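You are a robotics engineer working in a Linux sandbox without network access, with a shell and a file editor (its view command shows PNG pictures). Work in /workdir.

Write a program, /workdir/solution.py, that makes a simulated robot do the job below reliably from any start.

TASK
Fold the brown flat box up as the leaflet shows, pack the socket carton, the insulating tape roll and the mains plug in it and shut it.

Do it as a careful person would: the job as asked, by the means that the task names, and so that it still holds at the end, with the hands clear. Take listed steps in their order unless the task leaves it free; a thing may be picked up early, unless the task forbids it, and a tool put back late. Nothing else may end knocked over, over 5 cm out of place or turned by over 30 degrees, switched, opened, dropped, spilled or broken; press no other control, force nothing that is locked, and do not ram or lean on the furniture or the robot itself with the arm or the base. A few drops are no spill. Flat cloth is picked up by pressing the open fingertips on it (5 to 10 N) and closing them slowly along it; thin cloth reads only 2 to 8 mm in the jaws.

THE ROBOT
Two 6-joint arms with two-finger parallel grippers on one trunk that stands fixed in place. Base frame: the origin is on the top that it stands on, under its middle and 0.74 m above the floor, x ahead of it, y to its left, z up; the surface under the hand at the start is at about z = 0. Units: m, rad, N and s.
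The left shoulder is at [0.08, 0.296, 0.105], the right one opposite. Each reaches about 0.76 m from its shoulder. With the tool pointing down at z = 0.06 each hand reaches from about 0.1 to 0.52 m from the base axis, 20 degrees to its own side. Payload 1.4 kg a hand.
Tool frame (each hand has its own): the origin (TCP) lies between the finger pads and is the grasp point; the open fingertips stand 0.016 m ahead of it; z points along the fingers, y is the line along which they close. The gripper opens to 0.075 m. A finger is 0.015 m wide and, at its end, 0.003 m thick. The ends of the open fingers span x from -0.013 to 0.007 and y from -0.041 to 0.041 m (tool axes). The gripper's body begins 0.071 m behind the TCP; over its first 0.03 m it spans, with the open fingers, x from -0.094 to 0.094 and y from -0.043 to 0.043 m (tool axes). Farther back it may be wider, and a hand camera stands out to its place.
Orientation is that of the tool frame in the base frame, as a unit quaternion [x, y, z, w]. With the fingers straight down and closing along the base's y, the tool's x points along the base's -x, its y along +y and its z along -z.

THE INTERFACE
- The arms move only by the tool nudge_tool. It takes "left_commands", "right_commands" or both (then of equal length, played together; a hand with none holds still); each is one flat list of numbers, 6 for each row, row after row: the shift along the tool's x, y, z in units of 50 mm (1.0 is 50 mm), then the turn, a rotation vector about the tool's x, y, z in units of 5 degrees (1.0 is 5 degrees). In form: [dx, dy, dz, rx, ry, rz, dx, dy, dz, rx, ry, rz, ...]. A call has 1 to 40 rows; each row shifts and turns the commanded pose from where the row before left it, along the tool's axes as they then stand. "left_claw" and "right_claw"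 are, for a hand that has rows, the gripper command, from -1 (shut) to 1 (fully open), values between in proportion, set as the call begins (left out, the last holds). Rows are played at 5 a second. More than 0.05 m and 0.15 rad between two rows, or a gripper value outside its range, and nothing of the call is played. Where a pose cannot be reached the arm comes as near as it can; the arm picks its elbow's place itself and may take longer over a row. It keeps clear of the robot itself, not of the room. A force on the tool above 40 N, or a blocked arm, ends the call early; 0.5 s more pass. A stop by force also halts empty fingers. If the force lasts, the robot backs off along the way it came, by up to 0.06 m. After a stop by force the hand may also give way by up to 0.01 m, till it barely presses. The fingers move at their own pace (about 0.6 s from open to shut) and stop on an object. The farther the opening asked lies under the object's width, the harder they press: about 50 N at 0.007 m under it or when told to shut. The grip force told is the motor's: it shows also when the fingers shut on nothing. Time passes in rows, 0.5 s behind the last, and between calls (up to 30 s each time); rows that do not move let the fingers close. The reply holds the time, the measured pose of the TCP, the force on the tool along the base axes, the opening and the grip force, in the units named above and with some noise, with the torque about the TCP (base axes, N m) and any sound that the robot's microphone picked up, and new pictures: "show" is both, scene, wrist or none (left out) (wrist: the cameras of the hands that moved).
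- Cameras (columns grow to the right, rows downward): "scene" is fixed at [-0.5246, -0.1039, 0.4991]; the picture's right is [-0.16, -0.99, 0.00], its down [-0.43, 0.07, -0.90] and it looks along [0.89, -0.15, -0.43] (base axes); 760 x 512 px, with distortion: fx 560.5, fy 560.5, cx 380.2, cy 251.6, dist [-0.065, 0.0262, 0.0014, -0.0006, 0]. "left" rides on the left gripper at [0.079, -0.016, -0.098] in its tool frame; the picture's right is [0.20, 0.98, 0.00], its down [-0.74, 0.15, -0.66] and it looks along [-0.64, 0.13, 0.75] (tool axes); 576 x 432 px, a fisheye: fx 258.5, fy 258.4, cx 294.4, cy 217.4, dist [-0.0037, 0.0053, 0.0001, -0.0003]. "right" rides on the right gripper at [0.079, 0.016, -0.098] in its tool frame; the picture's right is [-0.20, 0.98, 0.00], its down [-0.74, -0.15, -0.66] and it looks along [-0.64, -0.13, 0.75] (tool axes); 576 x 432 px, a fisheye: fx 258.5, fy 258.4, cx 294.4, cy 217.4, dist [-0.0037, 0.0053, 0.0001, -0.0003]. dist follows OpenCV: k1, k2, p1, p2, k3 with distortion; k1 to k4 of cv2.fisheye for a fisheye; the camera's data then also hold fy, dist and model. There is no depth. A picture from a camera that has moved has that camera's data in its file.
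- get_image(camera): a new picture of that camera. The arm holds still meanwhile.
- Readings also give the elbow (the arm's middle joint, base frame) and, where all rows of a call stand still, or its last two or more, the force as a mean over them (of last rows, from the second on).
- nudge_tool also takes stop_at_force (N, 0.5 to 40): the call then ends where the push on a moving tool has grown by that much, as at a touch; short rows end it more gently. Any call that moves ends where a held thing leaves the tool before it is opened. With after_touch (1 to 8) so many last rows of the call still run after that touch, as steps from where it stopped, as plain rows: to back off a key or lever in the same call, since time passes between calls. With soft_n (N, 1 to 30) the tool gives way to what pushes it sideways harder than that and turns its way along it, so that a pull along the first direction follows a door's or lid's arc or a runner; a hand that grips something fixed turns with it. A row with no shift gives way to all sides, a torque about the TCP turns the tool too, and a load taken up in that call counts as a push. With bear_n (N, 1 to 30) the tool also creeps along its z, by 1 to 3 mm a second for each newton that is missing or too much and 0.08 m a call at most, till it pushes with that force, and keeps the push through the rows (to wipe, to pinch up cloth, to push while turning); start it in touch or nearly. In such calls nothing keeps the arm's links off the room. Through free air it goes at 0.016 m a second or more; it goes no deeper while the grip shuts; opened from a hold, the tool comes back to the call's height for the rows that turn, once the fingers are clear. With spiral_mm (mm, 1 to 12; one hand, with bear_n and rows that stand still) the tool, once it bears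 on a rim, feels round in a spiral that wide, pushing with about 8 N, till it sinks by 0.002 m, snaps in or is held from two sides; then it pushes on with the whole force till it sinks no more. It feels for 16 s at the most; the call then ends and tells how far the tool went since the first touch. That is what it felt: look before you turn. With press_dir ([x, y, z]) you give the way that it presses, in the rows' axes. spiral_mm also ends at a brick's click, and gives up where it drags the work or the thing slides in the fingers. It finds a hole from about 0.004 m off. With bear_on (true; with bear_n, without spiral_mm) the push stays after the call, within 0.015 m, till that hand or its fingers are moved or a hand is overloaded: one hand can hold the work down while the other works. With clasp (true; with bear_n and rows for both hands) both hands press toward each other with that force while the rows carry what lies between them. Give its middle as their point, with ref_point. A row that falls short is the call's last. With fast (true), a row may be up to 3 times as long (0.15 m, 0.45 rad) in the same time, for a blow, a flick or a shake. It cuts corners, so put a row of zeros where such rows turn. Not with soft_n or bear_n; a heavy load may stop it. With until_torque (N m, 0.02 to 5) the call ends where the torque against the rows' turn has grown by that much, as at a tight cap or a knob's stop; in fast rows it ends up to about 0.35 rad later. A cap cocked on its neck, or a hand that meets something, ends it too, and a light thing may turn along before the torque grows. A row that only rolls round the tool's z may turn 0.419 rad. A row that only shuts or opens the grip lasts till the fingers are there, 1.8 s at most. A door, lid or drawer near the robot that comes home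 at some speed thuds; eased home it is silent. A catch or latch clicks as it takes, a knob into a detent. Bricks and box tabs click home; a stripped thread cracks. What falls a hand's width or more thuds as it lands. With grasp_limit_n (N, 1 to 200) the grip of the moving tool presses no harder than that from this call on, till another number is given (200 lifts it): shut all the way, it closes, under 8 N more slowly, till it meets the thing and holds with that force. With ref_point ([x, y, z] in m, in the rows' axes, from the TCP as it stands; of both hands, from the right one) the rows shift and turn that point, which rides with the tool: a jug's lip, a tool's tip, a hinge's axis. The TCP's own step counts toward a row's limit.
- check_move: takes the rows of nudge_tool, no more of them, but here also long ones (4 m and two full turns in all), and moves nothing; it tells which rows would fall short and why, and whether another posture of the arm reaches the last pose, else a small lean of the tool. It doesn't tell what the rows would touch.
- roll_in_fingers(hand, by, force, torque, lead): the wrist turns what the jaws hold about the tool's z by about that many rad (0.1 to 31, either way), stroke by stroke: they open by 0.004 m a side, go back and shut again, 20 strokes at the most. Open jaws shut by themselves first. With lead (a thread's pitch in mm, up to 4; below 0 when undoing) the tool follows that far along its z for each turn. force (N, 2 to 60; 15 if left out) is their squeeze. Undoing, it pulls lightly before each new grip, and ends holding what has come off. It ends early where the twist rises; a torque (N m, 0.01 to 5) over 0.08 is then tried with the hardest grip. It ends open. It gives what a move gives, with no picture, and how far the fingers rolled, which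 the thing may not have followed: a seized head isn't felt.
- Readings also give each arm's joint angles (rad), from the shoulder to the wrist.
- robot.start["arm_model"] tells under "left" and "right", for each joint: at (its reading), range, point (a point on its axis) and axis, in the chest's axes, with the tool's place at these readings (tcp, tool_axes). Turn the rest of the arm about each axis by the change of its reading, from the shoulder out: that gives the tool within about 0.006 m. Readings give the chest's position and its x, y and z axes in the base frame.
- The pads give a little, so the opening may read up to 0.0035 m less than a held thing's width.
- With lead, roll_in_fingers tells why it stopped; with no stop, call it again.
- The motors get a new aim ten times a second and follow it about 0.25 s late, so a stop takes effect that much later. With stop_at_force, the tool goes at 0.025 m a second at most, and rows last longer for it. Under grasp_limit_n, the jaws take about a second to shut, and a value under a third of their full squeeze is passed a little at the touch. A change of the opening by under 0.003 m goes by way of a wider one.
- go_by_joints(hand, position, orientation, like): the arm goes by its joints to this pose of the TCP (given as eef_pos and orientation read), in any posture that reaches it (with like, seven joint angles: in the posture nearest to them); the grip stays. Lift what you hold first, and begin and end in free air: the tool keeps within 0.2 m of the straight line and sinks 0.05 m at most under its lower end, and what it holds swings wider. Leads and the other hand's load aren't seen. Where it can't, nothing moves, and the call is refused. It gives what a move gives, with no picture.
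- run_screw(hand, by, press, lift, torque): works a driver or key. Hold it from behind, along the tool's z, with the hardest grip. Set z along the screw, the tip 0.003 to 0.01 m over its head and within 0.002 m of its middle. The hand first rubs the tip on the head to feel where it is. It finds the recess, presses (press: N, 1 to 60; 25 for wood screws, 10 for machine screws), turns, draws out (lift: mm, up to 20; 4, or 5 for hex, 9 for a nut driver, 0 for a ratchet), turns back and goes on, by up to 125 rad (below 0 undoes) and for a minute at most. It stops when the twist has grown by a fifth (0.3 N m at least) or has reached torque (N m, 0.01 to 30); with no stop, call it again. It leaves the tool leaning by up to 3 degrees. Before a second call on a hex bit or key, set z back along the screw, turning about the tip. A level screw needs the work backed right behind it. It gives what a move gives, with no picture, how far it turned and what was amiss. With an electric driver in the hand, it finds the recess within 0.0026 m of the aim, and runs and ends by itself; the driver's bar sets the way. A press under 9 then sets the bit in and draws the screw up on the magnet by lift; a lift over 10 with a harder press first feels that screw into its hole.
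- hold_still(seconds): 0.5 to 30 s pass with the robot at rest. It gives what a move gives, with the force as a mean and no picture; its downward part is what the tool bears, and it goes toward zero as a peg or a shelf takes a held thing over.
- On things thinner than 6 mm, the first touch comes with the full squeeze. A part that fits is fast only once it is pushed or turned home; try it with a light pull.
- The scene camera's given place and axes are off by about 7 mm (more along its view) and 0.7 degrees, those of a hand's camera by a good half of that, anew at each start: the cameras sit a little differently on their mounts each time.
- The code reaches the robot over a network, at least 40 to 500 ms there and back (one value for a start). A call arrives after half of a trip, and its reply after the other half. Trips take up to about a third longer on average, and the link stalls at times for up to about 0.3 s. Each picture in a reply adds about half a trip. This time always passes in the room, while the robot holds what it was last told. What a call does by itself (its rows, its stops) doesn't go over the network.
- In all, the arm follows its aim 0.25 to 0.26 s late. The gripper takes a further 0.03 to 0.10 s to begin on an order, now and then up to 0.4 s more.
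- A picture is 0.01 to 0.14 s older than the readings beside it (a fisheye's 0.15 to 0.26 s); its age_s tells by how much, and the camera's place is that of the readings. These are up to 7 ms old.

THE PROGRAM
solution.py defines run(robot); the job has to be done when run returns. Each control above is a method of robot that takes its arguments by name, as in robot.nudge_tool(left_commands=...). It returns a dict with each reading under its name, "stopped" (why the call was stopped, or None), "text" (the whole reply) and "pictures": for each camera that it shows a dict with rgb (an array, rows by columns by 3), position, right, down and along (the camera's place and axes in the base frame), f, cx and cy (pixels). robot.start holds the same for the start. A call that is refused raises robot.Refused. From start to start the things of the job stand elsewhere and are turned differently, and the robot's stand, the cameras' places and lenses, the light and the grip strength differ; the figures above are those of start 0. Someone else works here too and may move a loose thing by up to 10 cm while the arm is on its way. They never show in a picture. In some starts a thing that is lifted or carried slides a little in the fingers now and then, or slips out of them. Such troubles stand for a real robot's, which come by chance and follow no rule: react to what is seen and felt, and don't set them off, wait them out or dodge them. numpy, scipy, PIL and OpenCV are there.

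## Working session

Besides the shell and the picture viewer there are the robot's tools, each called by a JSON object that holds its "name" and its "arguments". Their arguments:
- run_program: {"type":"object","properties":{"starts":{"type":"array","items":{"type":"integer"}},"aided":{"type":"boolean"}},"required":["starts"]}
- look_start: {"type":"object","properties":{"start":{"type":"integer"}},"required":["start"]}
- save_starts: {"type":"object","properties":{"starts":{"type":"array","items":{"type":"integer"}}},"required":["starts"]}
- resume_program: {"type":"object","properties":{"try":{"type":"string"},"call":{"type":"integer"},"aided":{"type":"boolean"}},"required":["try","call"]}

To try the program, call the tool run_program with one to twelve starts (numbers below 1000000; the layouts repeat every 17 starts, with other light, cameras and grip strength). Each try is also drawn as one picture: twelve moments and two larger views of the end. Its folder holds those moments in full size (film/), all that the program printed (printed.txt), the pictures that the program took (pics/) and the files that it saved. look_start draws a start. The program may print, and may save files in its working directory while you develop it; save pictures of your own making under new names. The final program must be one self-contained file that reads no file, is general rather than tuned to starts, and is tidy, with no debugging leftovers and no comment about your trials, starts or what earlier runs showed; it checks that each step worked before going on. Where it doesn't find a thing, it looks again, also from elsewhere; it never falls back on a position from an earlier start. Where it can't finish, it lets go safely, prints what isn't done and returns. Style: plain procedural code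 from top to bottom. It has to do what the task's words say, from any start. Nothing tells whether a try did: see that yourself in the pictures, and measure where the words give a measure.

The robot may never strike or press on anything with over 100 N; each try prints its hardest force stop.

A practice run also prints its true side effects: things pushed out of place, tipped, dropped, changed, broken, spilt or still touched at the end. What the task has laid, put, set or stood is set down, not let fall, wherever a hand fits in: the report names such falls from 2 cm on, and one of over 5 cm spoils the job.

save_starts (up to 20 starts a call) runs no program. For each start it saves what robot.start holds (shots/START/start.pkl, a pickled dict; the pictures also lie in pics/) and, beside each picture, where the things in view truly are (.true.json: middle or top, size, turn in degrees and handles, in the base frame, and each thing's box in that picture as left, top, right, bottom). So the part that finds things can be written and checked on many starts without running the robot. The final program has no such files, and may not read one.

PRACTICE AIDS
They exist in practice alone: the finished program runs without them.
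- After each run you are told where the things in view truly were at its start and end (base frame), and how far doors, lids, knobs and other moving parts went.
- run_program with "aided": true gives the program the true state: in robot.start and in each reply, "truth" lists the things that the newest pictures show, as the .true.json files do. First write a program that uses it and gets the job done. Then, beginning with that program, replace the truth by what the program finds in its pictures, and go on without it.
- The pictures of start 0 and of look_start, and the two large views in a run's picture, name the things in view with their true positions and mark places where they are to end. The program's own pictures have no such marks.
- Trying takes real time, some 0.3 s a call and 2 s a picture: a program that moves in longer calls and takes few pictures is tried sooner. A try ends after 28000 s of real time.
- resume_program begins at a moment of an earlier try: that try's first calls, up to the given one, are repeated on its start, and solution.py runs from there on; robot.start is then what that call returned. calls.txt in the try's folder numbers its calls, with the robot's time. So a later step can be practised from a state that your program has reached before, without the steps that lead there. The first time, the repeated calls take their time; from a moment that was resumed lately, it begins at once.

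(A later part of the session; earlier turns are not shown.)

```bash
cd /workdir && cat src/10_geometry.py src/20_arms.py
```

```text
"""Fold a flat mailer box, pack three things in it and shut it.

Lengths are in millimetres and angles in degrees, except joint angles (radians).
A pose is a 4 x 4 matrix. The pose of a hand has its origin between the fingertips.
"""
from contextlib import suppress
from itertools import product

import cv2
import numpy as np
from numpy.linalg import inv, norm
from scipy.optimize import least_squares
from scipy.spatial.transform import Rotation

X, Y, Z = np.eye(3)


class GiveUp(Exception):
    """A step could not be done."""


# ---------------------------------------------------------------- geometry

def cos(deg):
    return np.cos(np.radians(deg))


def sin(deg):
    return np.sin(np.radians(deg))


def wrap(deg):
    return (deg + 180) % 360 - 180


def heading(v):
    return np.degrees(np.arctan2(v[1], v[0]))


def unit(v):
    v = np.asarray(v, float)
    return v / (norm(v, axis=-1, keepdims=True) + 1e-12)


def shift(v):
    pose = np.eye(4)
    pose[:3, 3] = v
    return pose


def turn(axis, deg, about=(0, 0, 0)):
    x, y, z = axis
    cross = np.array([[0, -z, y], [z, 0, -x], [-y, x, 0]])
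    pose = np.eye(4)
    pose[:3, :3] += sin(deg) * cross + (1 - cos(deg)) * cross @ cross
    pose[:3, 3] = about - pose[:3, :3] @ about
    return pose


def on_table(x, y, yaw):
    return shift([x, y, 0]) @ turn(Z, yaw)


def apply(pose, points):
    return np.asarray(points, float) @ pose[:3, :3].T + pose[:3, 3]


def from_vector(v):
    """The pose of a shift and a rotation vector."""
    return shift(v[:3]) @ turn(unit(v[3:]), norm(v[3:]))


def to_vector(pose):
    return np.r_[pose[:3, 3], np.degrees(Rotation.from_matrix(pose[:3, :3]).as_rotvec())]


def leaning(toward, deg):
    """The direction of fingers that point down and, by so many degrees, toward somewhere."""
    return sin(deg) * unit(toward) - cos(deg) * Z


def at_height(pose, z):
    return shift((z - pose[2, 3]) * Z) @ pose


def aim(point, along, camera_side):
    """The pose at a point with z along the fingers and x toward the hand camera's side."""
    z = unit(along)
    y = unit(np.cross(z, camera_side))
    pose = shift(point)
    pose[:3, :3] = np.c_[np.cross(y, z), y, z]
    return pose


# ---------------------------------------------------------------- the arms

HANDS = ("left", "right")
SIGN = {"left": 1, "right": -1}
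OTHER = {"left": "right", "right": "left"}
SHOULDER = {hand: np.array([60.0, 300 * SIGN[hand], 105]) for hand in HANDS}
UPPER_ARM, FOREARM, WRIST, HAND_LENGTH, CRANK, TIP = 264, 252.2, 74, 182.3, 44, 16
ELBOW_KINK = 0.2401
JOINT_LOW = np.array([-2.583, -1.535, 0.035, -1.535, 0.035, -2.059])
JOINT_HIGH = np.array([2.583, 2.059, 3.054, 1.535, 3.106, 2.059])
JOINT_STIFFNESS = np.array([80e3, 80e3, 80e3, 40e3, 10e3, 10e3])
HAND_CORNERS = [(x, y, z) for x, z in ((0, 0), (7, -75), (-95, -75), (-75, -190), (100, -120)) for y in (-42, 0, 42)]
BASE_GAPS = {(0, 0, 0): 93, (84, 0, -120): 62, (-90, 0, -80): 124, (-44, 0, -182): 112, (0, 0, -140): 102}
OPEN = 75

state = {}


def forward(hand, q):
    """The hand's pose at these joint angles, and a point on and the axis of each joint."""
    m = -SIGN[hand]
    a = np.degrees(q)
    base = shift(SHOULDER[hand]) @ turn(Z, m * a[0])
    shoulder = base @ shift(20 * X) @ turn(Y, a[1])
    elbow = shoulder @ shift(UPPER_ARM * Z) @ turn(Y, np.degrees(q[2] - ELBOW_KINK))
    wrist = elbow @ shift(FOREARM * Z) @ turn(Y, np.degrees(q[3] + ELBOW_KINK))
    palm = wrist @ shift(WRIST * Z) @ turn(X, m * (a[4] - 90)) @ turn(Z, m * a[5])
    points = np.array([link[:3, 3] for link in (base, shoulder, elbow, wrist, palm, palm)])
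    axes = np.array([m * Z, base[:3, 1], base[:3, 1], base[:3, 1], m * wrist[:3, 0], m * palm[:3, 2]])
    return palm @ shift([CRANK, 0, HAND_LENGTH]), points, axes


def inverse(hand, pose):
    """The joint angles for a pose, and how far they keep from their limits."""
    m = -SIGN[hand]
    palm = apply(pose, [-CRANK, 0, -HAND_LENGTH]) - SHOULDER[hand]
    local = turn(Z, -heading(palm)) @ pose
    pitch = np.arctan2(local[0, 2], local[2, 2]) % (2 * np.pi)
    side = -np.arcsin(np.clip(local[1, 2], -1, 1))
    roll = np.arctan2(local[1, 0], local[1, 1])
    out, up = norm(palm[:2]) - 20 - WRIST * np.sin(pitch), palm[2] - WRIST * np.cos(pitch)
    stretch = (out**2 + up**2 - UPPER_ARM**2 - FOREARM**2) / (2 * UPPER_ARM * FOREARM)
    bend = np.arccos(np.clip(stretch, -1, 1))
    lift = np.arctan2(out, up) - np.arctan2(FOREARM * np.sin(bend), UPPER_ARM + FOREARM * np.cos(bend))
    q = np.array([m * np.radians(heading(palm)), lift, bend + ELBOW_KINK,
                  pitch - lift - bend - ELBOW_KINK, np.pi / 2 + m * side, m * roll])
    return q, min(np.min(q - JOINT_LOW), np.min(JOINT_HIGH - q), 0.97 - stretch)


def ask(control, **arguments):
    """Use one of the robot's controls; keep its readings and count the clicks that it heard."""
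    reply = getattr(state["robot"], control)(**arguments)
    state["reply"] = {**state["reply"], **reply}
    state["clicks"] += str(reply.get("heard")).count("click")
    return reply


def read_pose(hand):
    pose = shift(1000 * np.array(state["reply"][hand + "_eef_pos"]))
    pose[:3, :3] = Rotation.from_quat(state["reply"][hand + "_orientation"]).as_matrix()
    return pose @ shift(TIP * Z)


def read_opening(hand):
    return 1000 * state["reply"][hand + "_opening"]


def base_error(hand, errors):
    return shift(SHOULDER[hand]) @ from_vector(errors[hand]["base"]) @ shift(-SHOULDER[hand])


def calibrated(hand, q, errors):
    """Where the hand truly is when the motors read these joint angles."""
    return base_error(hand, errors) @ forward(hand, q + errors[hand]["joints"])[0]


def command_for(hand, pose):
    """What the motors must be told for the hand to be truly at this pose."""
    q = inverse(hand, inv(base_error(hand, state["errors"])) @ pose)[0]
    return forward(hand, q - state["errors"][hand]["joints"])[0]


def true_pose(hand):
    return calibrated(hand, inverse(hand, read_pose(hand))[0], state["errors"])


def goal_pose(hand):
    return calibrated(hand, inverse(hand, state["command"][hand])[0], state["errors"])


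def pressing(hand, pose, force):
    """The pose to command so that the soft arm, stopped at this pose, pushes with this force."""
    q = inverse(hand, pose)[0]
    _, points, axes = forward(hand, q)
    return forward(hand, q + np.cross(axes, pose[:3, 3] - points) @ force / JOINT_STIFFNESS)[0]


def rows_along(hand, path):
    """The rows that lead through these true poses, and the command at which they end."""
    rows, command = [], state["command"][hand]
    for pose in path:
        before, command = command, command_for(hand, pose)
        step = shift(TIP * Z) @ inv(before) @ command @ shift(-TIP * Z)
        rows += (to_vector(step) / [50, 50, 50, 5, 5, 5]).tolist()
    return rows, command


def play(paths, jaws=None, **options):
    """Send true poses, one for each row; tell whether all of them were played."""
    for first in range(0, max(map(len, paths.values())), 40):
        order, commands = dict(options), dict(state["command"])
        for hand, path in paths.items():
            order[hand + "_commands"], commands[hand] = rows_along(hand, path[first:first + 40])
            if jaws and hand in jaws and first == 0:
                order[hand + "_claw"] = float(2 * jaws[hand] / OPEN - 1)
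        reply = ask("nudge_tool", **order)
        state["command"] = commands
        fell_short = any("out of reach" in key for key in reply)
        halted = [hand for hand in HANDS if reply["stopped"] or (fell_short and hand in paths)]
        for hand in halted:
            state["command"][hand] = read_pose(hand)
            state["adrift"].add(hand)
        if halted:
            return False
    return True


def straight(hand, start, end, part):
    return start @ from_vector(part * to_vector(inv(start) @ end))


def swung(hand, start, end, part):
    """Between two poses by the joints, with the height changing evenly and without swinging out far ahead."""
    pose = forward(hand, (1 - part) * inverse(hand, start)[0] + part * inverse(hand, end)[0])[0]
    x, y, z = (1 - part) * start[:3, 3] + part * end[:3, 3]
    straightness = np.clip((pose[0, 3] - 300) / 100, 0, 1)
    return at_height(shift(straightness * ((max(x, 300), y, z) - pose[:3, 3])) @ pose, z)


def move(goals, speed=100, jaws=None, between=straight):
    """Take each hand through its list of poses, at about this speed in mm/s."""
    paths = {hand: [goal_pose(hand)] for hand in goals}
    for k in range(max(map(len, goals.values()))):
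        legs = {hand: (paths[hand][-1], poses[min(k, len(poses) - 1)]) for hand, poses in goals.items()}
        rows = 1
        for hand, leg in legs.items():
            marks = [between(hand, *leg, part) for part in np.linspace(0, 1, 21)]
            steps = 20 * np.array([to_vector(inv(a) @ b) for a, b in zip(marks, marks[1:])])
            rows = max(rows, norm(steps[:, :3], axis=1).max() * 5 / speed, norm(steps[:, 3:], axis=1).max() / 7)
        rows = int(np.ceil(rows))
        for hand, leg in legs.items():
            paths[hand] += [between(hand, *leg, (i + 1) / rows) for i in range(rows)]
    return play({hand: path[1:] for hand, path in paths.items()}, jaws)


def travel(goals, jaws=None):
    """Take hands through free air. After a stop, tie the command to a known pose again."""
    move(goals, 190, jaws, swung)
    for hand in sorted(state["adrift"] & set(goals)):
        command = command_for(hand, goals[hand][-1])
        try:
            reply = ask("go_by_joints", hand=hand, position=(apply(command, -TIP * Z) / 1000).tolist(),
                        orientation=Rotation.from_matrix(command[:3, :3]).as_quat().tolist(),
                        like=np.insert(inverse(hand, command)[0], 2, 0).tolist())
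        except state["robot"].Refused as refusal:
            DEBUG("   refused", refusal)
            continue
        state["command"][hand] = read_pose(hand) if reply["stopped"] else command
        if not reply["stopped"]:
            state["adrift"].remove(hand)
        wait(0.6)
    return not state["adrift"] & set(goals)


def withdraw(poses):
    """Take hands to poses in free air, and only there shut their fingers."""
    travel({hand: [pose] * 3 for hand, pose in poses.items()})
    if max(map(read_opening, poses)) > 1:
        move({hand: [pose] * 2 for hand, pose in poses.items()}, jaws=dict.fromkeys(poses, 0))


def catch_up(goals, slack=3):
    """Add to the command what the soft arms still lag behind these poses along the table."""
    for _ in range(2):
        lags = {hand: (pose - true_pose(hand))[:3, 3] * (1, 1, 0) for hand, pose in goals.items()}
        if slack < max(map(norm, lags.values())) < 40:
            move({hand: [shift(lag) @ goal_pose(hand)] * 2 for hand, lag in lags.items()}, 60)


def rise(*hands, height=70):
    """Take the push off, then lift the hands straight up."""
    move({hand: [true_pose(hand), at_height(true_pose(hand), max(height, true_pose(hand)[2, 3]))] for hand in hands})


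def set_jaws(hand, opening, **options):
    play({hand: [goal_pose(hand)] * 4}, {hand: opening}, **options)
    return read_opening(hand)


def wait(seconds):
    ask("hold_still", seconds=seconds)


def base_gap(hand, pose):
    """How much room the hand has to spare round the base of its own arm."""
    return np.min(norm((apply(pose, list(BASE_GAPS)) - SHOULDER[hand])[:, :2], axis=1) - list(BASE_GAPS.values()))


def reachable(hand, pose, spare=20):
    """Whether the joints allow the pose and the arm keeps clear of its own base and the pole."""
    corners = apply(pose, HAND_CORNERS)[:, :2]
    arm = np.linspace(SHOULDER[hand], apply(pose, [-CRANK, 0, -HAND_LENGTH]), 12)[:, :2]
    gaps = base_gap(hand, pose) - spare, norm(corners, axis=1).min() - 65, norm(arm, axis=1).min() - 80
    return min(gaps) > 0 and inverse(hand, pose)[1] > 0.03 and inverse(hand, command_for(hand, pose))[1] > 0.03


def allowed(hand, poses, fault="fall short"):
    """Whether the robot's own check lets the hand swing through these poses without this fault."""
    legs = zip([goal_pose(hand)] + poses, poses)
    rows, _ = rows_along(hand, [swung(hand, *leg, part) for leg in legs for part in (0.25, 0.5, 0.75, 1)])
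    with suppress(state["robot"].Refused):
        return fault not in ask("check_move", **{hand + "_commands": rows})["text"]
    return False
```

```bash
cd /workdir && cat src/30_cameras.py src/40_blank.py src/50_model.py
```

```text
# ---------------------------------------------------------------- the cameras

CAMERAS = ("scene", *HANDS)
GREEN_TINT, CARD_TINT = np.log([(0.73, 1, 0.79), (1.17, 1, 0.71)])
CELL = 5
PLAN = np.dstack([*np.mgrid[-300:900:CELL, -800:800:CELL], np.zeros((1200 // CELL, 1600 // CELL))])


def without_cast(name, rgb):
    """The picture less its camera's colour cast, which is judged roughly by the green and then finely by the card."""
    tints, casts = np.log((rgb + 1) / (rgb[..., 1:2] + 1))[rgb[..., 1] > 50], state["casts"].setdefault(name, [])
    rough = np.median(tints[tints[:, 0] < max(-0.05, np.quantile(tints[:, 0], 0.1))], axis=0) - GREEN_TINT
    card = tints[np.all(np.abs(tints - rough - CARD_TINT) < (0.15, 1, 0.1), axis=1)]
    if len(card) > 3000 and len(casts) < 15:
        casts.append(np.median(card, axis=0) - CARD_TINT)
    return np.float32(np.minimum(rgb * np.exp(-np.median(casts or [rough], axis=0)), 255))


def make_view(name, picture):
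    """A picture with its lens, the camera's place as told and a map of its colours."""
    told = shift(1000 * np.array(picture["position"]))
    axes = np.c_[picture["right"], picture["down"], picture["along"]]
    told[:3, :3] = Rotation.from_matrix(axes).as_matrix()
    rgb = without_cast(name, cv2.GaussianBlur(picture["rgb"].astype(np.float32), (0, 0), 0.7))
    view = {"name": name, "rgb": rgb, "told": told, "fisheye": picture.get("model") == "fisheye",
            "focal": np.array([picture["f"], picture.get("fy", picture["f"])]),
            "centre": np.array([picture["cx"], picture["cy"]]),
            "dist": np.array(picture.get("dist", np.zeros(5)), float)}
    if name in HANDS:
        view["joints"] = inverse(name, read_pose(name))[0]
        view["told"] = inv(read_pose(name)) @ told
    view["pose"] = camera_pose(view, state["errors"])
    return {**view, **card_maps(rgb)}


def card_maps(rgb):
    """For each pixel: 1 for card and -1 for green, and the slope of the brightness on the card."""
    card = is_card(rgb).astype(np.float32)
    light = np.log(rgb[..., 0] + 15)
    slope = np.dstack([*np.gradient(light)[::-1], cv2.dilate(card, np.ones((3, 3)))])
    return {"card": card - is_green(rgb), "slope": slope}


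def camera_pose(view, errors):
    name = view["name"]
    pose = view["told"] @ from_vector(errors[name]["mount"])
    return calibrated(name, view["joints"], errors) @ pose if name in HANDS else pose


def take_view(name):
    return make_view(name, ask("get_image", camera=name)["pictures"][name])


def project(view, points):
    local = apply(inv(view["pose"]), points)
    k = view["dist"]
    if view["fisheye"]:
        angle = np.arctan2(norm(local[..., :2], axis=-1, keepdims=True), local[..., 2:])
        flat = unit(local[..., :2]) * angle * np.polyval([k[3], k[2], k[1], k[0], 1], angle**2)
    else:
        flat = local[..., :2] / np.maximum(local[..., 2:], 1)
        r2 = np.minimum(np.sum(flat**2, axis=-1, keepdims=True), 2)
        skew = np.array([k[3], k[2]])
        flat = flat * (np.polyval([k[4], k[1], k[0], 1], r2) + 2 * (np.clip(flat, -2, 2) @ skew)[..., None]) + r2 * skew
    return flat * view["focal"] + view["centre"]


def sample(image, pixels):
    pixels = np.clip(pixels, -9, 9999).astype(np.float32)
    return cv2.remap(image, pixels[..., 0], pixels[..., 1], cv2.INTER_LINEAR)


def plan_pixels(view, height):
    """Where each cell of the table's plan, raised to this height, lies in the picture."""
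    return project(view, PLAN + height * Z)


def steepness(view):
    return unit(view["pose"][:3, 3] - PLAN)[..., 2]


def cell_of(point):
    return tuple(np.round((point[:2] - PLAN[0, 0, :2]) / CELL).astype(int))


def redness(rgb):
    return (rgb[..., 0] - rgb[..., 1]) / (rgb[..., 0] + rgb[..., 1] + 10)


def blueness(rgb):
    return (rgb[..., 2] - rgb[..., 1]) / (rgb[..., 2] + rgb[..., 1] + 10)


def is_card(rgb):
    return (redness(rgb) > 0.03) & (rgb[..., 2] > 0.35 * rgb[..., 1]) & (rgb[..., 2] < 0.88 * rgb[..., 1])


def is_green(rgb):
    return (redness(rgb) < -0.08) & (rgb[..., 1] > rgb[..., 2])


def is_plain_green(rgb):
    """Smooth green, as the table has it and the tiled floor has not."""
    light = np.log(cv2.blur(rgb[..., 0], (3, 3)) + 15)
    rough = cv2.morphologyEx(light, cv2.MORPH_GRADIENT, np.ones((3, 3))) > 0.07
    plain = is_green(rgb) & (redness(rgb) > -0.27) & (blueness(rgb) > -0.21) & ~rough
    return cv2.morphologyEx(plain.astype(np.uint8), cv2.MORPH_OPEN, np.ones((9, 9)))


# ---------------------------------------------------------------- the flat blank

HALF_OUTLINE = [(0, -156), (34, -156), (34, -159), (68, -159), (68, -156), (87, -156), (89.5, -113.5),
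                (89.5, -106.5), (91.5, -106.5), (91.5, -58.5), (94.5, -58.5), (94.5, -115.7), (125, -115.7),
                (135.5, -96), (135.5, -58.5), (137, -58.5), (137, 58.5), (135.3, 58.5), (135.1, 93), (125, 112.2),
                (94.5, 112.2), (94.5, 58.5), (91.5, 58.5), (91.5, 106.6), (87.5, 106.6), (87.5, 113), (100.5, 120),
                (113, 133), (124.4, 155), (124.4, 200.5), (87.5, 215), (87.5, 220), (83, 220), (71, 258), (0, 258)]
OUTLINE = np.array([(x, y, 3) for x, y in HALF_OUTLINE] + [(-x, y, 3) for x, y in HALF_OUTLINE[-2:0:-1]])


def edge_points(corners, gap):
    """Points along a closed polygon, and the direction of the edge at each."""
    points, directions = [], []
    for a, b in zip(corners, np.roll(corners, -1, axis=0)):
        for distance in np.arange(3, norm(b - a) - 2, gap):
            points.append(a + distance * unit(b - a))
            directions.append(unit(b - a))
    return np.array(points), np.array(directions)


def find_footprint(views, shapes, yaws):
    """The x, y and yaw at which these shapes best cover card colour on the table, and the share that agrees."""
    plans = [sample(view["card"], plan_pixels(view, 3)) * np.maximum(steepness(view) - 0.35, 0)**2 for view in views]
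    evidence, radius = np.sign(sum(plans)).astype(np.float32), 58
    best, place = -2, None
    for yaw in yaws:
        footprint = np.zeros((2 * radius + 1,) * 2, np.float32)
        for shape in shapes:
            cv2.fillPoly(footprint, [np.round(apply(turn(Z, yaw), shape)[:, 1::-1] / CELL + radius).astype(np.int32)], 1)
        _, score, _, (column, row) = cv2.minMaxLoc(cv2.filter2D(evidence, -1, footprint / footprint.sum()))
        if score > best:
            best, place = score, np.r_[PLAN[row, column, :2], wrap(yaw)]
    return place, best


def match_outline(view, points, directions, window):
    """For points on the card's rim, the nearby pixel where card gives way to green."""
    pixels = project(view, points)
    along = unit(project(view, points + directions) - pixels)
    normals = np.c_[-along[:, 1], along[:, 0]]
    offsets = np.arange(-window - 3, window + 3.01, 0.5)
    rgb = sample(view["rgb"], pixels[:, None] + normals[:, None] * offsets[:, None])
    drop = rgb[:, 5:-7, 0] - rgb[:, 7:-5, 0]
    rim = drop * is_card(rgb[:, :-12]) * is_green(rgb[:, 12:])
    i, k = np.arange(len(points)), np.clip(np.argmax(rim, axis=1), 1, drop.shape[1] - 2)
    before, peak, after = drop[i, k - 1], drop[i, k], drop[i, k + 1]
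    offset = offsets[k + 6] + np.clip(0.25 * (before - after) / np.minimum(before - 2 * peak + after, -1e-3), -1, 1)
    return rim[i, k] > 8, pixels + normals * offset[:, None], normals


def sight_blank(view, place):
    """The camera's pose in the flat blank's frame, with its covariance; None if the outline is not seen."""
    points, directions = edge_points(OUTLINE, 4)
    guess = inv(on_table(*place)) @ view["pose"]
    change = np.zeros(6)
    for window in (40, 25, 12, 6, 3, 2.5) if view["fisheye"] else (12, 6, 3, 2):
        seen, pixels, normals = match_outline(dict(view, pose=guess @ from_vector(change)), points, directions, window)
        if seen.sum() < 50:
            return None

        def misfit(v):
            gaps = project(dict(view, pose=guess @ from_vector(v)), points[seen]) - pixels[seen]
            return np.r_[np.sum(gaps * normals[seen], axis=1), v[:3] * window / 60]

        fit = least_squares(misfit, change, loss="cauchy", f_scale=window / 6, x_scale=[3, 3, 3, 1, 1, 1])
        change = fit.x
    if np.median(np.abs(fit.fun)) > 0.6:
        return None
    return guess @ from_vector(change), inv(fit.jac.T @ fit.jac)


def unpack_errors(v):
    """The errors of the arms and cameras, from numbers in units of their usual size."""
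    errors = {"scene": {"mount": v[36:42] * [7, 7, 12, 0.7, 0.7, 0.7]}}
    for hand, part in zip(HANDS, v[:36].reshape(2, 3, 6)):
        errors[hand] = {"joints": part[0] * [0.015, 0.015, 0.015, 0.04, 0.04, 0.04],
                        "base": part[1] * [3, 3, 3, 0.5, 0.5, 0.5], "mount": part[2] * [3, 3, 3, 0.3, 0.3, 0.3]}
    return errors


def calibrate(sightings, places):
    """Fit the errors of the arms and cameras, and the blank's places, to all sightings of the blank."""
    def blanks(v):
        return np.array(places) + v[42:].reshape(-1, 3) * [50, 50, 10]

    def misfit(v):
        errors, frames = unpack_errors(v), [on_table(*place) for place in blanks(v)]
        gaps = [v]
        for view, index, pose, covariance in sightings:
            slack = np.diag([0.3, 0.3, 0.3, 0.01, 0.01, 0.01]) * (1 if view["name"] in HANDS else 0.3)
            gap = to_vector(inv(frames[index] @ pose) @ camera_pose(view, errors))
            gap = np.linalg.solve(np.linalg.cholesky(covariance / 2 + slack), gap)
            gaps.append(gap / np.sqrt(1 + norm(gap) / 8))
        return np.concatenate(gaps)

    v = np.zeros(42 + 3 * len(places))
    for _ in range(2):
        v = least_squares(misfit, v, x_scale=30, max_nfev=10).x
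        gaps = norm(misfit(v)[len(v):].reshape(-1, 6), axis=1)
        DEBUG("calib", np.round(gaps, 1), np.round(blanks(v), 1))
        sightings[:] = [sighting for sighting, gap in zip(sightings, gaps) if gap < 6]
    state["errors"] = unpack_errors(v)
    return list(blanks(v))


def rest_pose(hand, y=260, inward=30):
    ahead = np.array([cos(inward), -SIGN[hand] * sin(inward), 0])
    return aim([300, y * SIGN[hand], 125], leaning(ahead, 10), -ahead)


def rest(*hands):
    withdraw({hand: rest_pose(hand) for hand in hands})


def survey_poses(hand, place):
    """Varied poses from which the hand's camera sees the blank."""
    poses = []
    for x, y, lean, sway, roll, height in (
            (0, 30, 25, 0, 0, 150), (0, -50, 5, 0, -70, 90), (70, -40, 35, 30, 50, 70), (0, 60, 5, 0, 70, 90),
            (-70, -40, 35, -30, -50, 70), (0, 120, 20, 25, -30, 110), (0, -60, 20, -25, 30, 110),
            (-70, 60, 45, 0, 90, 80), (70, 60, 45, 0, -90, 80), (0, -90, 0, 0, 0, 70)):
        target = apply(on_table(*place), [x, y, 0])
        for extra, nearer in ((0, 0), (15, 0), (-15, 0), (0, 100), (0, 200)):
            facing = turn(Z, heading(target - SHOULDER[hand])) @ turn(Y, -lean - extra) @ turn(X, sway) @ turn(Z, roll)
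            pose = shift(target) @ facing @ aim([0, 0, 0], -Z, -X)
            sight = pose[:3, :3] @ [-0.35, 0, 0.94]
            pose = pose @ shift(-35 * X)
            pose = shift(sight * (height - pose[2, 3]) / sight[2]) @ pose
            pose[:2, 3] += nearer * unit(SHOULDER[hand] - target)[:2]
            if reachable(hand, pose) and pose[0, 3] < 370 and -100 < SIGN[hand] * pose[1, 3] < 400:
                poses.append(pose)
                break
    return sorted(poses, key=lambda pose: inverse(hand, pose)[0][5])


def look_for_blank():
    """The flat blank's place as seen from the resting hands, and the pictures."""
    rest(*HANDS)
    views = [take_view(name) for name in CAMERAS]
    place, share = find_footprint(views, [OUTLINE], range(0, 360, 3))
    if share < 0.6:
        views += look_around()
        place, share = find_footprint(views, [OUTLINE], range(0, 360, 3))
    DEBUG("blank", place, round(share, 2), TRUE_PLACE())
    if share < 0.6:
        raise GiveUp("the flat box is not to be seen")
    return place, views


def look_around():
    """Pictures from other places: along the table to both sides, and with each arm out of the way."""
    views = []
    for hand in HANDS:
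        for x, y, facing in ((270, 220, 75), (240, 60, -100)):
            ahead = np.array([cos(facing), SIGN[hand] * sin(facing), 0])
            travel({hand: [aim([x, y * SIGN[hand], 115], leaning(X, 5), -ahead)] * 3}, {hand: 0})
            views += [take_view(hand), take_view("scene")]
        rest(hand)
    return views


def survey():
    """Look at the blank from many poses and calibrate on it; again, if it was moved meanwhile."""
    place, _ = look_for_blank()
    for _ in range(3):
        views = []
        for hand in HANDS:
            for pose in survey_poses(hand, place):
                travel({hand: [pose] * 3})
                views.append(take_view(hand))
            rest(hand)
        before, (place, last_views) = place, look_for_blank()
        if norm(place[:2] - before[:2]) < 12 and abs(wrap(place[2] - before[2])) < 5:
            break
    views += last_views
    for view in views:
        found = sight_blank(view, place)
        if found:
            state["sightings"].append((view, len(state["places"]), *found))
    DEBUG("survey", len(views), "views", "".join(v[0]["name"][0] for v in state["sightings"]))
    state["places"] = calibrate(state["sightings"], state["places"] + [place])
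    state["box"].update(zip(PLACE, state["places"][-1]))
    return [dict(view, pose=camera_pose(view, state["errors"])) for view in views]


# ---------------------------------------------------------------- the box as hinged panels
# Box frame: origin under the middle of the floor, x toward the right side, y toward the lid.
# A panel: its parent, a point on its hinge, the hinge's axis and its outline on the flat blank.

def strip(near, far, near_half, far_half):
    return [(-near_half, near), (near_half, near), (far_half, far), (-far_half, far)]


PANELS = {
    "floor": (None, (0, 0), X, strip(-61.5, 61.5, 91.5, 91.5)),
    "front wall": ("floor", (0, -61.5), -X, strip(-61.5, -106.5, 91.5, 91.5)),
    "wall top": ("front wall", (0, -106.5), -X, strip(-106.5, -113.5, 89.5, 89.5)),
    "inner wall": ("wall top", (0, -113.5), -X, strip(-113.5, -156, 89.5, 87)),
    "back wall": ("floor", (0, 61.5), X, strip(61.5, 106.5, 91.5, 91.5)),
    "lid": ("back wall", (0, 106.5), X, strip(106.5, 220, 87.5, 87.5)),
    "flap": ("lid", (0, 220), X, strip(220, 258, 83, 71)),
}
PLACE = ("x", "y", "yaw")
END = {1: "right ", -1: "left "}
for end, prefix in END.items():
    for part, parent, hinge, axis, corners in (
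            ("side", "floor", (91.5, 0), -end * Y, [(91.5, -58.5), (137, -58.5), (137, 58.5), (91.5, 58.5)]),
            ("front ear", prefix + "side", (0, -58.3), -X,
             [(94.5, -58.3), (94.5, -115.7), (125, -115.7), (135.5, -96), (135.5, -58.3)]),
            ("back ear", prefix + "side", (0, 58.3), X,
             [(94.5, 58.3), (135.3, 58.3), (135.1, 93), (125, 112.2), (94.5, 112.2)]),
            ("wing", "lid", (86, 0), -end * Y,
             [(86, 112.2), (100.5, 120), (113, 133), (124.4, 155), (124.4, 200.5), (86, 215.6)])):
        PANELS[prefix + part] = (parent, (end * hinge[0], hinge[1]), axis, [(end * x, y) for x, y in corners])


def panel_poses(angles):
    """For each panel, what takes its points from the flat blank to the box folded by these angles."""
    poses = {None: np.eye(4)}
    for name, (parent, hinge, axis, _) in PANELS.items():
        poses[name] = poses[parent] @ turn(axis, angles.get(name, 0), (*hinge, 1.5))
    return poses


def box_place():
    return np.array([state["box"][key] for key in PLACE])


def box_frame():
    return on_table(*box_place())


def at_box(hand, point, along, camera_side, opening=0, finger=-Z, force=(0, 0, 0)):
    """A pose given in the box frame. With open jaws, the point is the tip of the finger on the named side."""
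    pose = aim(point, along, camera_side)
    pose = box_frame() @ pose @ shift(-np.sign(pose[:3, 1] @ finger) * opening / 2 * Y)
    CHECK(hand, pose, opening)
    return pressing(hand, pose, box_frame()[:3, :3] @ force)


def fingertip(hand, finger):
    """Where the tip of the finger on the named side has got to, in the box frame."""
    tips = apply(inv(box_frame()) @ true_pose(hand), np.outer((0.5, -0.5), read_opening(hand) * Y))
    return tips[np.argmax(tips @ finger)]
```

```bash
cd /workdir && cat src/55_fit.py src/60_items.py src/75_lid.py src/80_pack.py
```

```text
def card_mesh():
    """The panels as arrays: their rings for drawing, their bounding lines, and points along their edges."""
    rings, bounds, edges = [], [], []
    for index, (_, _, _, corners) in enumerate(PANELS.values()):
        corners = np.c_[cv2.convexHull(np.float32(corners))[:, 0], np.full(len(corners), 1.5)]
        ahead = np.roll(corners, -1, axis=0)
        ring = np.concatenate([np.linspace(a, b, 2 + int(norm(b - a) / 25))[:-1] for a, b in zip(corners, ahead)])
        rings.append([np.pad(ring, ((0, 28 - len(ring)), (0, 0)), "edge") + z * Z for z in (-1.5, 0, 1.5)])
        outward = np.cross(unit(ahead - corners), Z)
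        bounds.append(np.resize(np.c_[outward[:, :2], -np.sum(outward * corners, axis=1)], (6, 3)))
        points, directions = edge_points(corners, 6)
        edges.append(np.c_[np.full(len(points), index), points, directions])
    edges = np.concatenate(edges)
    return np.array(rings), np.array(bounds), edges[:, 0].astype(int), edges[:, 1:4], edges[:, 4:]


RINGS, BOUNDS, EDGE_PANEL, EDGE_POINT, EDGE_DIRECTION = card_mesh()


def cover_score(view, poses):
    """How much card colour the panels cover in the picture, less the green that they cover."""
    rings = RINGS @ poses[:, None, :3, :3].swapaxes(2, 3) + poses[:, None, None, :3, 3]
    mask = np.zeros(view["card"].shape, np.uint8)
    for ring in np.round(8 * project(view, rings)).astype(np.int32).reshape(-1, RINGS.shape[2], 2):
        cv2.fillPoly(mask, [ring], 1, shift=3)
    return cv2.mean(view["card"], mask)[0] * cv2.countNonZero(mask)


def edge_score(view, poses):
    """How well the panels' visible edges lie on steps of brightness."""
    eye, back = view["pose"][:3, 3], inv(poses)
    rotations = poses[EDGE_PANEL, :3, :3]
    points = (rotations @ EDGE_POINT[..., None])[..., 0] + poses[EDGE_PANEL, :3, 3]
    directions = (rotations @ EDGE_DIRECTION[..., None])[..., 0]
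    near = (back[:, :3, :3] @ eye + back[:, :3, 3])[:, None]
    far = (points + 4 * unit(eye - points)) @ back[:, :3, :3].swapaxes(1, 2) + back[:, None, :3, 3]
    part = (near[..., 2:] - 1.5) / (near[..., 2:] - far[..., 2:] + 1e-9)
    crossing = (near + part * (far - near))[..., :2] @ BOUNDS[..., :2].swapaxes(1, 2) + BOUNDS[:, None, :, 2]
    seen = ~np.any((crossing.max(axis=2) < 0) & (part[..., 0] > 0) & (part[..., 0] < 1), axis=0)
    faces = points[seen] + np.array([-1.5, 1.5])[:, None, None] * rotations[seen, :, 2]
    pixels = project(view, faces)
    along = unit(project(view, faces + directions[seen]) - pixels)
    slope = sample(view["slope"], pixels)
    across = np.abs(slope[..., 0] * along[..., 1] - slope[..., 1] * along[..., 0])
    lengthwise = np.abs(np.sum(slope[..., :2] * along, axis=-1))
    return np.sum(slope[..., 2] * (across / (across + lengthwise + 0.03) - 0.25))


def box_score(views, box):
    frame = on_table(box["x"], box["y"], box["yaw"])
    poses = frame @ np.array(list(panel_poses(box).values())[1:])
    score = 0
    for view in views:
        pixel_size = norm(view["pose"][:3, 3] - frame[:3, 3]) / view["focal"][0]
        score += cover_score(view, poses) * pixel_size + edge_score(view, poses) * 8 / max(pixel_size, 1)
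    return score


def variants(box, name, change, spans):
    """The box with one value changed; also with the next panel keeping its direction, if that is being fitted too."""
    changed = {**box, name: box[name] + change}
    followers = [child for child in spans if child in PANELS and PANELS[child][0] == name and
                 PANELS[child][2] @ PANELS[name][2]]
    boxes = [changed] + [{**changed, child: box[child] - change} for child in followers]
    return [box for box in boxes if all(-5 < box[key] < 125 for key in spans if key in PANELS)]


def fit_box(views, box, spans):
    """Fit the box's place and the named folds to the pictures; spans tells how far each may be off."""
    best = box_score(views, box)
    for share, count in ((1, 8), (0.5, 6), (0.15, 3), (0.05, 2)):
        for name, span in spans.items():
            reach = max(span * share, 0.6 if name in PLACE else 2)
            steps = count if name in PLACE else max(count // 2, int(reach / 3.5))
            for trial in [v for change in np.linspace(-reach, reach, 2 * steps) for v in variants(box, name, change, spans)]:
                score = box_score(views, trial)
                if score > best + 0.3 * abs(trial[name] - box[name]):
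                    best, box = score, trial
    return dict(box)


def see_box(folds=None, cameras=CAMERAS):
    """Bring the box's place and the named folds up to date from new pictures; search widely if it has moved."""
    views = [take_view(camera) for camera in cameras]
    before = state["box"]
    box = fit_box(views, before, {**(folds or {}), "x": 10, "y": 10, "yaw": 4})
    if any(abs(box[key] - before[key]) > limit for key, limit in zip(PLACE, (9, 9, 3.5))):
        shapes = [apply(pose, ring) for pose, ring in zip(list(panel_poses(before).values())[1:], RINGS[:, 1])]
        place, _ = find_footprint(views, shapes, before["yaw"] + np.arange(-60, 61, 4))
        guesses = [{**before, **dict(zip(PLACE, guess))} for guess in (place, [box[key] for key in PLACE])]
        guesses = [fit_box(views, guess, {"x": 30, "y": 30, "yaw": 12}) for guess in guesses]
        box = max(guesses, key=lambda guess: box_score(views, guess))
        box = fit_box(views, box, {**(folds or {}), "x": 10, "y": 10, "yaw": 4})
    state["box"] = box
    FIT(folds or ())


def look_pose(hand, y=0):
    """High over the box, with the hand camera looking down on the point that lies so far toward the lid."""
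    outward = (apply(box_frame(), y * Y) - SHOULDER[hand]) * (1, 1, 0)
    point = SHOULDER[hand] + unit(outward) * np.clip(norm(outward) - 130, 240, 400)
    return at_height(aim(point, leaning(outward, 25), -outward), 150)


def look(folds=None, hands=HANDS, y=0):
    withdraw({hand: look_pose(hand, y) for hand in hands})
    see_box(folds)


# ---------------------------------------------------------------- seeing the three things

def rounded(length, width, radius, heights, x=0, y=0):
    """The corners of an upright prism whose outline is an oblong with round corners."""
    return np.array([(x + np.sign(cos(a)) * (length / 2 - radius) + radius * cos(a),
                      y + np.sign(sin(a)) * (width / 2 - radius) + radius * sin(a), z)
                     for a in range(5, 360, 10) for z in heights])


CARTON, TAPE, PLUG = "socket carton", "tape roll", "mains plug"
SOLIDS = {
    CARTON: [rounded(56, 34, 1, (0, 26))],
    TAPE: [rounded(57, 57, 28.5, (0, 17))],
    PLUG: [rounded(32, 36, 6, (1, 19))] + [rounded(19, 4.5, 1, (8, 12), 25, y) for y in (-9.5, 9.5)],
}
HOLES = {TAPE: [rounded(41, 41, 20.5, (17,))]}


def has_colour(name, rgb):
    red, blue = redness(rgb), blueness(rgb)
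    if name == CARTON:
        return (blue > 0.09) & (red < -0.1)
    if name == PLUG:
        return (blue < -0.34) & (red > -0.04) & (red < -0.35 * blue)
    return (red < -0.27) & (blue < -0.14) & (blue > 0.95 * red)


def mean_in_ring(plan, inner, outer):
    reach = outer // CELL
    distance = CELL * np.hypot(*np.mgrid[-reach:reach + 1, -reach:reach + 1])
    ring = ((distance >= inner) & (distance <= outer)).astype(np.float32)
    return cv2.filter2D(plan.astype(np.float32), -1, ring / ring.sum())


def spot_item(name, view):
    """How much each cell of the plan looks like this thing lying on the table or on card."""
    pixels = plan_pixels(view, SOLIDS[name][0][:, 2].max() - 2)
    colour = sample(has_colour(name, view["rgb"]).astype(np.float32), pixels)
    ground = sample(is_plain_green(view["rgb"]) | (view["card"] > 0), pixels)
    if name == TAPE:
        likeness = mean_in_ring(colour, 20, 28) - mean_in_ring(colour, 0, 14)
    else:
        likeness = mean_in_ring(colour, 0, 17) if name == PLUG else 2 * mean_in_ring(colour, 0, 28)
    likeness -= 2 * mean_in_ring(colour, 50, 70)
    return likeness * np.minimum(2.5 * mean_in_ring(ground, 45, 65), 1) * (steepness(view) > 0.33)


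def fit_item(name, view, near):
    """The x, y and yaw at which the thing's outline best covers its colours."""
    rgb = view["rgb"]
    own = has_colour(name, rgb)
    if name == CARTON:
        own |= (blueness(rgb) > -0.06) & (rgb[..., 1] > 110) | (blueness(rgb) > 0.02) & (redness(rgb) < -0.06)
    evidence = np.where(own, 1, -np.abs(view["card"]) / 2).astype(np.float32)

    def score(place):
        mask = np.zeros(own.shape, np.uint8)
        for value, parts in ((1, SOLIDS[name]), (0, HOLES.get(name, []))):
            for part in parts:
                pixels = np.round(8 * project(view, apply(on_table(*place), part))).astype(np.int32)
                cv2.fillConvexPoly(mask, cv2.convexHull(pixels), value, shift=3)
        return cv2.mean(evidence, mask)[0] * cv2.countNonZero(mask)

    def climb(place):
        best = score(place)
        for step in (8, 4, 2, 1, 0.5):
            for change in np.tile(np.r_[np.eye(3), -np.eye(3)] * [step, step, 2 * step], (2, 1)):
                while score(place + change) > best:
                    place = place + change
                    best = score(place)
        return place

    yaws = {CARTON: range(0, 180, 45), TAPE: [0], PLUG: range(0, 360, 30)}[name]
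    return max((climb(np.r_[near[:2], yaw]) for yaw in yaws), key=score)


def bare_table(views):
    """The cells of the plan that are table: smooth green patches, as dark as between the arms or round a thing."""
    between_arms = (np.abs(PLAN[..., 0] - 200) < 150) & (np.abs(PLAN[..., 1]) < 300)
    round_things = np.any([norm(PLAN[..., :2] - place[:2], axis=2) < 50 for place in state["items"].values()], axis=0)
    votes = np.zeros(PLAN.shape[:2])
    for view in views:
        pixels, plain, light = plan_pixels(view, 0), is_plain_green(view["rgb"]), view["rgb"][..., 1]
        count, patches = cv2.connectedComponents(plain, connectivity=4)
        under = sample(np.float32(patches), np.round(pixels)).astype(int)
        if np.any(under[between_arms]):
            dark = light < 1.15 * np.median(sample(light, pixels)[between_arms & (under > 0)])
            is_table = np.bincount(patches.ravel(), dark.ravel()) > 0.3 * np.bincount(patches.ravel())
            is_table |= np.bincount(under[round_things], minlength=count) > 50
            vote = np.where(is_table[patches] & (plain > 0), 1, -0.4 * is_green(view["rgb"]))
            votes += sample(vote, pixels) * np.maximum(steepness(view) - 0.2, 0)**2
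    return cv2.morphologyEx(cv2.blur(np.sign(votes), (5, 5)), cv2.MORPH_CLOSE, np.ones((7, 7))) > 0



# ---------------------------------------------------------------- the back wall, the wings and the flap
# The right hand holds the box by its front wall while the left hand works on the lid.

WALL_GRIP = aim([-20, -58, 14], leaning(X, 30), -X)
LID_PLACE = (305, -170, -3)
WING_BENDS = [(45, 50), (45, 100), (45, 158), (38, 110), (35, 85)]
FLAP_BENDS = [(28, 45), (14, 90), (6, 121), (10, 100), (14, 72)]
# A tab of the lid: the box's place, the pinch on the flat blank, the angles of back wall and tab, the least result.
TABS = {
    "right wing": ((300, -140, 28), aim([113, 183, 1.5], [-sin(25), -cos(25), 0], -X), WING_BENDS, 74),
    "left wing": (LID_PLACE, aim([-113, 183, 1.5], [sin(18), -cos(18), 0], X), WING_BENDS, 74),
    "flap": (LID_PLACE, aim([30, 238, 1.5], [sin(48), -cos(48), 0], -X), FLAP_BENDS, 55),
}


def leave_box():
    move({"right": [true_pose("right")]})
    set_jaws("right", 26)
    rise("right", height=75)


def take_box(place):
    """Pinch the front wall, unless the right hand holds it already, and slide the box to a place."""
    for attempt in range(4):
        if holds_wall():
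            slide_box("right", WALL_GRIP, place)
            ANG("slid", "right")
            return move({"right": [pressing("right", at_height(goal_pose("right"), WALL_GRIP[2, 3]), -6 * Z)]})
        if attempt:
            leave_box()
            look()
        travel({"right": [box_frame() @ shift(60 * Z) @ WALL_GRIP], "left": [look_pose("left", 110)]}, {"right": 34})
        move({"right": [box_frame() @ WALL_GRIP]})
        set_jaws("right", 0)
        ANG("grip", "right")
    raise GiveUp("the box could not be taken by its front wall")


def at_back(angle, out, above, push=0):
    """The left fingertips under the lid, so far out from the back wall's crease."""
    panel = panel_poses({"back wall": angle})["back wall"]
    return at_box("left", apply(panel, [-10, 61.5 + out, above]), leaning(-Y, 55), -X, force=push * panel[:3, 2])


def raise_lid(attempt):
    """Tip the box a little so that a finger gets under the lid, and swing lid and back wall upright."""
    take_box(LID_PLACE)
    level = goal_pose("right")
    travel({"left": [at_back(0, 228, 90)]}, {"left": 0})
    move({"right": [box_frame() @ turn(X, 8 + 3 * attempt, (0, -63, 0)) @ WALL_GRIP]}, 60)
    move({"left": [at_back(0, 222, 5), at_back(0, 182, 5)]})
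    ANG("under", *HANDS)
    move({"right": [level], "left": [at_back(8, 180, 0)]}, 40)
    move({"left": [at_back(angle, 178, -2, 1) for angle in (20, 40, 60, 80, 97)]})
    ANG("top", "left")
    move({"left": [at_back(angle, 178, -4) for angle in (80, 60, 35)] + [at_back(30, 228, 0), at_back(42, 228, 0)]})
    state["box"]["back wall"] = 35
    look({"back wall": 40, "lid": 6}, ["left"], 110)
    return state["box"]["back wall"] > 24


def at_tab(name, wall, angle, back=0):
    panel = panel_poses({"back wall": wall, "lid": state["box"]["lid"], name: angle})[name]
    return box_frame() @ panel @ TABS[name][1] @ shift(-back * Z)


def fold_tab(name, attempt):
    """Pinch a wing or the flap, roll it round its crease and hold it there a while."""
    place, _, bends, least = TABS[name]
    take_box(place)
    now = state["box"]["back wall"], state["box"][name]
    travel({"left": [shift(55 * Z) @ at_tab(name, *now, 60), at_tab(name, *now, 50)]}, {"left": 36})
    move({"left": [at_tab(name, *now)]})
    if set_jaws("left", 0) > 0.9:
        ANG("pinch", "left")
        move({"left": [at_tab(name, *bend) for bend in bends[:3] if bend[1] > now[1]]}, 60)
        ANG("top", "left")
        wait(30)
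        move({"left": [at_tab(name, *bend) for bend in bends[3:]]}, 60)
        now = state["box"]["back wall"], state["box"][name] = bends[-1]
    set_jaws("left", 24)
    move({"left": [at_tab(name, *now, 55)]})
    ANG("off", "left")
    look({"back wall": 15, name: 90, "lid": 5}, ["left"], 110)
    return state["box"][name] > least


# ---------------------------------------------------------------- packing

PACK_PLACE = (290, -5, 90)
BERTHS = {CARTON: (-56, 90), TAPE: (-2, 0), PLUG: (54, 90)}


def berth_pose(name):
    """A thing's place on the box's floor; the row is mirrored if the things come from the other sides."""
    x, yaw = BERTHS[name]
    return box_frame() @ on_table(x * state["row"], 0, yaw)


def is_packed(name, slack=180):
    """Whether a thing lies inside the box and, along the row, this near to its place."""
    point = np.r_[state["items"][name][:2], 0]
    return outside_box(point) < -14 and abs((point - berth_pose(name)[:3, 3]) @ box_frame()[:3, 0]) < slack


def pack(attempt):
    """Turn the box so that both hands reach into it over its sides, and lay the things on its floor."""
    state.setdefault("row", 1 if state["items"][CARTON][1] < state["items"][PLUG][1] else -1)
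    for count in range(10):
        inside = list(filter(is_packed, BERTHS))
        missing = [name for name in BERTHS if not is_packed(name, 180 if attempt or count > 6 else 16)]
        if not missing:
            return True
        if box_is_at(PACK_PLACE):
            name, berth = missing[0], berth_pose(missing[0])
            spots = sorted(free_spots(name, PARKING, 45), key=lambda spot: abs(spot[1]))
            carry(name, [(*berth[:2, 3], 3, heading(berth[:3, 0]))] + spots, 54)
        else:
            take_box(PACK_PLACE)
            leave_box()
        look()
        views = [take_view(hand) for hand in HANDS]
        for name in BERTHS:
            if (name in inside or is_packed(name)) and not see_item(name, views):
                find_item(name)
    return False


# ---------------------------------------------------------------- shutting

SHUT_PLACE = (305, -110, 22)


def at_lid(wall, lid, out, above, lean=55, opening=0, push=0):
    """A left fingertip at the lid's outside, so far out from its crease."""
    panel = panel_poses({"back wall": wall, "lid": lid})["lid"]
    point = apply(panel, [25, 106.5 + out, above])
    return at_box("left", point, leaning(-Y, lean), -X, opening, -Y, push * panel[:3, 2])


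def at_corner(lid, push=0, brace=0):
    """The open left hand astride the lid's crease: one finger on the lid, the other behind the back wall."""
    lean = np.interp(lid, [50, 56, 68, 90], [53, 47, 36.5, 17])
    return at_box("left", [25, 66, 26], leaning(-Y, lean), -X, OPEN, Y, push * leaning(-Y, 90 - lid) - brace * Y)


def at_wall_top(z, down=0, brace=0, y=-54):
    return at_box("right", [-35, y, z], leaning(Y, 28), Y, force=(0, brace, -down))


def at_flap(lid, flap, before, push=0):
    """The right fingertips before the flap's outside."""
    panel = panel_poses({"back wall": 90, "lid": lid, "flap": flap})["flap"]
    return at_box("right", apply(panel, [15, 248, -before]), leaning(Y, 55) + 0.45 * X, -X, force=push * panel[:3, 2])


def swing_lid():
    """With the box held down by its front wall, bring the lid over till its wings enter the box."""
    rest_wall, rest_lid = state["box"]["back wall"], state["box"]["lid"]
    stages = [(30, 0, 98, 55, 0, 1, 1), (60, 3, 85, 55, 0, 1, 3), (70, 3, 75, 55, OPEN, 1, 3), (88, 10, 62, 55, OPEN, 4, 6),
              (90, 25, 60, 52, OPEN, 5, 5), (90, 40, 60, 50, OPEN, 5, 3), (90, 54, 59, 48, OPEN, 5, 1)]
    way_in = [at_lid(0, 0, 160, 150), at_lid(0, 0, 160, 50), at_lid(0, 0, 140, 8), at_lid(0, 0, 100, 8)]
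    if rest_lid > 22:
        stages = [(wall, min(rest_lid, 54), 60, 52, OPEN, push, 3) for wall, push in ((rest_wall, 0), (80, 2), (90, 3))]
        way_in = [shift(z * Z) @ at_lid(*stages[0][:3], -25, 52, OPEN) for z in (70, 0)]
    travel({"right": [at_wall_top(78)], "left": way_in[:1]}, {"right": 0, "left": stages[0][4]})
    move({"right": [at_wall_top(52), at_wall_top(50, 5), at_wall_top(50, 20)]}, 60)
    move({"left": way_in[1:]})
    ANG("under", *HANDS)
    for wall, lid, out, lean, opening, push, brace in stages:
        move({"left": [at_lid(wall, lid, out, -1, lean, opening, push)], "right": [at_wall_top(50, 20, brace)]},
             60, {"left": opening})
        ANG(str((wall, lid)), *HANDS)
    move({"right": [at_wall_top(52), at_wall_top(62, y=-114)]}, 60)
    travel({"right": [at_box("right", [-10, -105, 55], -Z, -X)]})


def is_tucked():
    lid, flap = state["box"]["lid"], state["box"]["flap"]
    return lid > 75 and lid + flap > 148


def tuck_flap(attempt):
    """Bend the flap in and lower the lid a little; tell whether the flap then hangs behind the front wall."""
    move({"left": [at_corner(53, 5 - min(attempt, 1) * 3)], "right": [at_flap(60, 100, 50)]}, 60)
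    state["box"].update({"back wall": 90, "lid": 53})
    see_box({"lid": 25, "flap": 40})
    if is_tucked():
        return True
    start = state["box"]["lid"]
    move({"right": [at_flap(start, state["box"]["flap"], before) for before in (15, 2)]}, 60)
    ANG("touch", *HANDS)
    for lid, flap, down, push in ((start + 2, 90, 3, 3), (60, 102, 3, 6), (66, 105, 5, 6), (73, 104, 6, 6)):
        move({"left": [at_corner(lid, down, 0.7 * push)], "right": [at_flap(lid, flap, 2, push)]}, 40)
        ANG(str((round(lid), flap)), *HANDS)
    move({"left": [at_corner(75, 6, 4), at_corner(75, 6), at_corner(73, 5)],
          "right": [at_flap(73, 102, 2, 5), at_flap(72, 98, 2), at_flap(68, 100, 45)]}, 60)
    ANG("off", "left")
    state["box"].update(lid=75, flap=85)
    see_box({"lid": 15, "flap": 30})
    return is_tucked()


def shut(attempt):
    """Swing the lid over, tuck its flap in, and hold it down a while so that its creases set."""
    travel({"left": [at_height(rest_pose("left"), 140)]})
    take_box(SHUT_PLACE)
    leave_box()
    swing_lid()
    if any(map(tuck_flap, range(4))):
        move({"left": [at_corner(92, 12)]}, 40)
        ANG("down", "left")
        wait(25)
        move({"left": [at_corner(90)]}, 40)
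        state["box"].update(lid=88, flap=90)
    move({"left": [shift(box_frame()[:3, :3] @ [0, 40, 80]) @ true_pose("left")]}, 40)
    rise("right", height=110)
    rest("right")
    wait(10)
    look({"back wall": 50, "lid": 50, "flap": 50})
    return state["box"]["back wall"] + state["box"]["lid"] > 172
```

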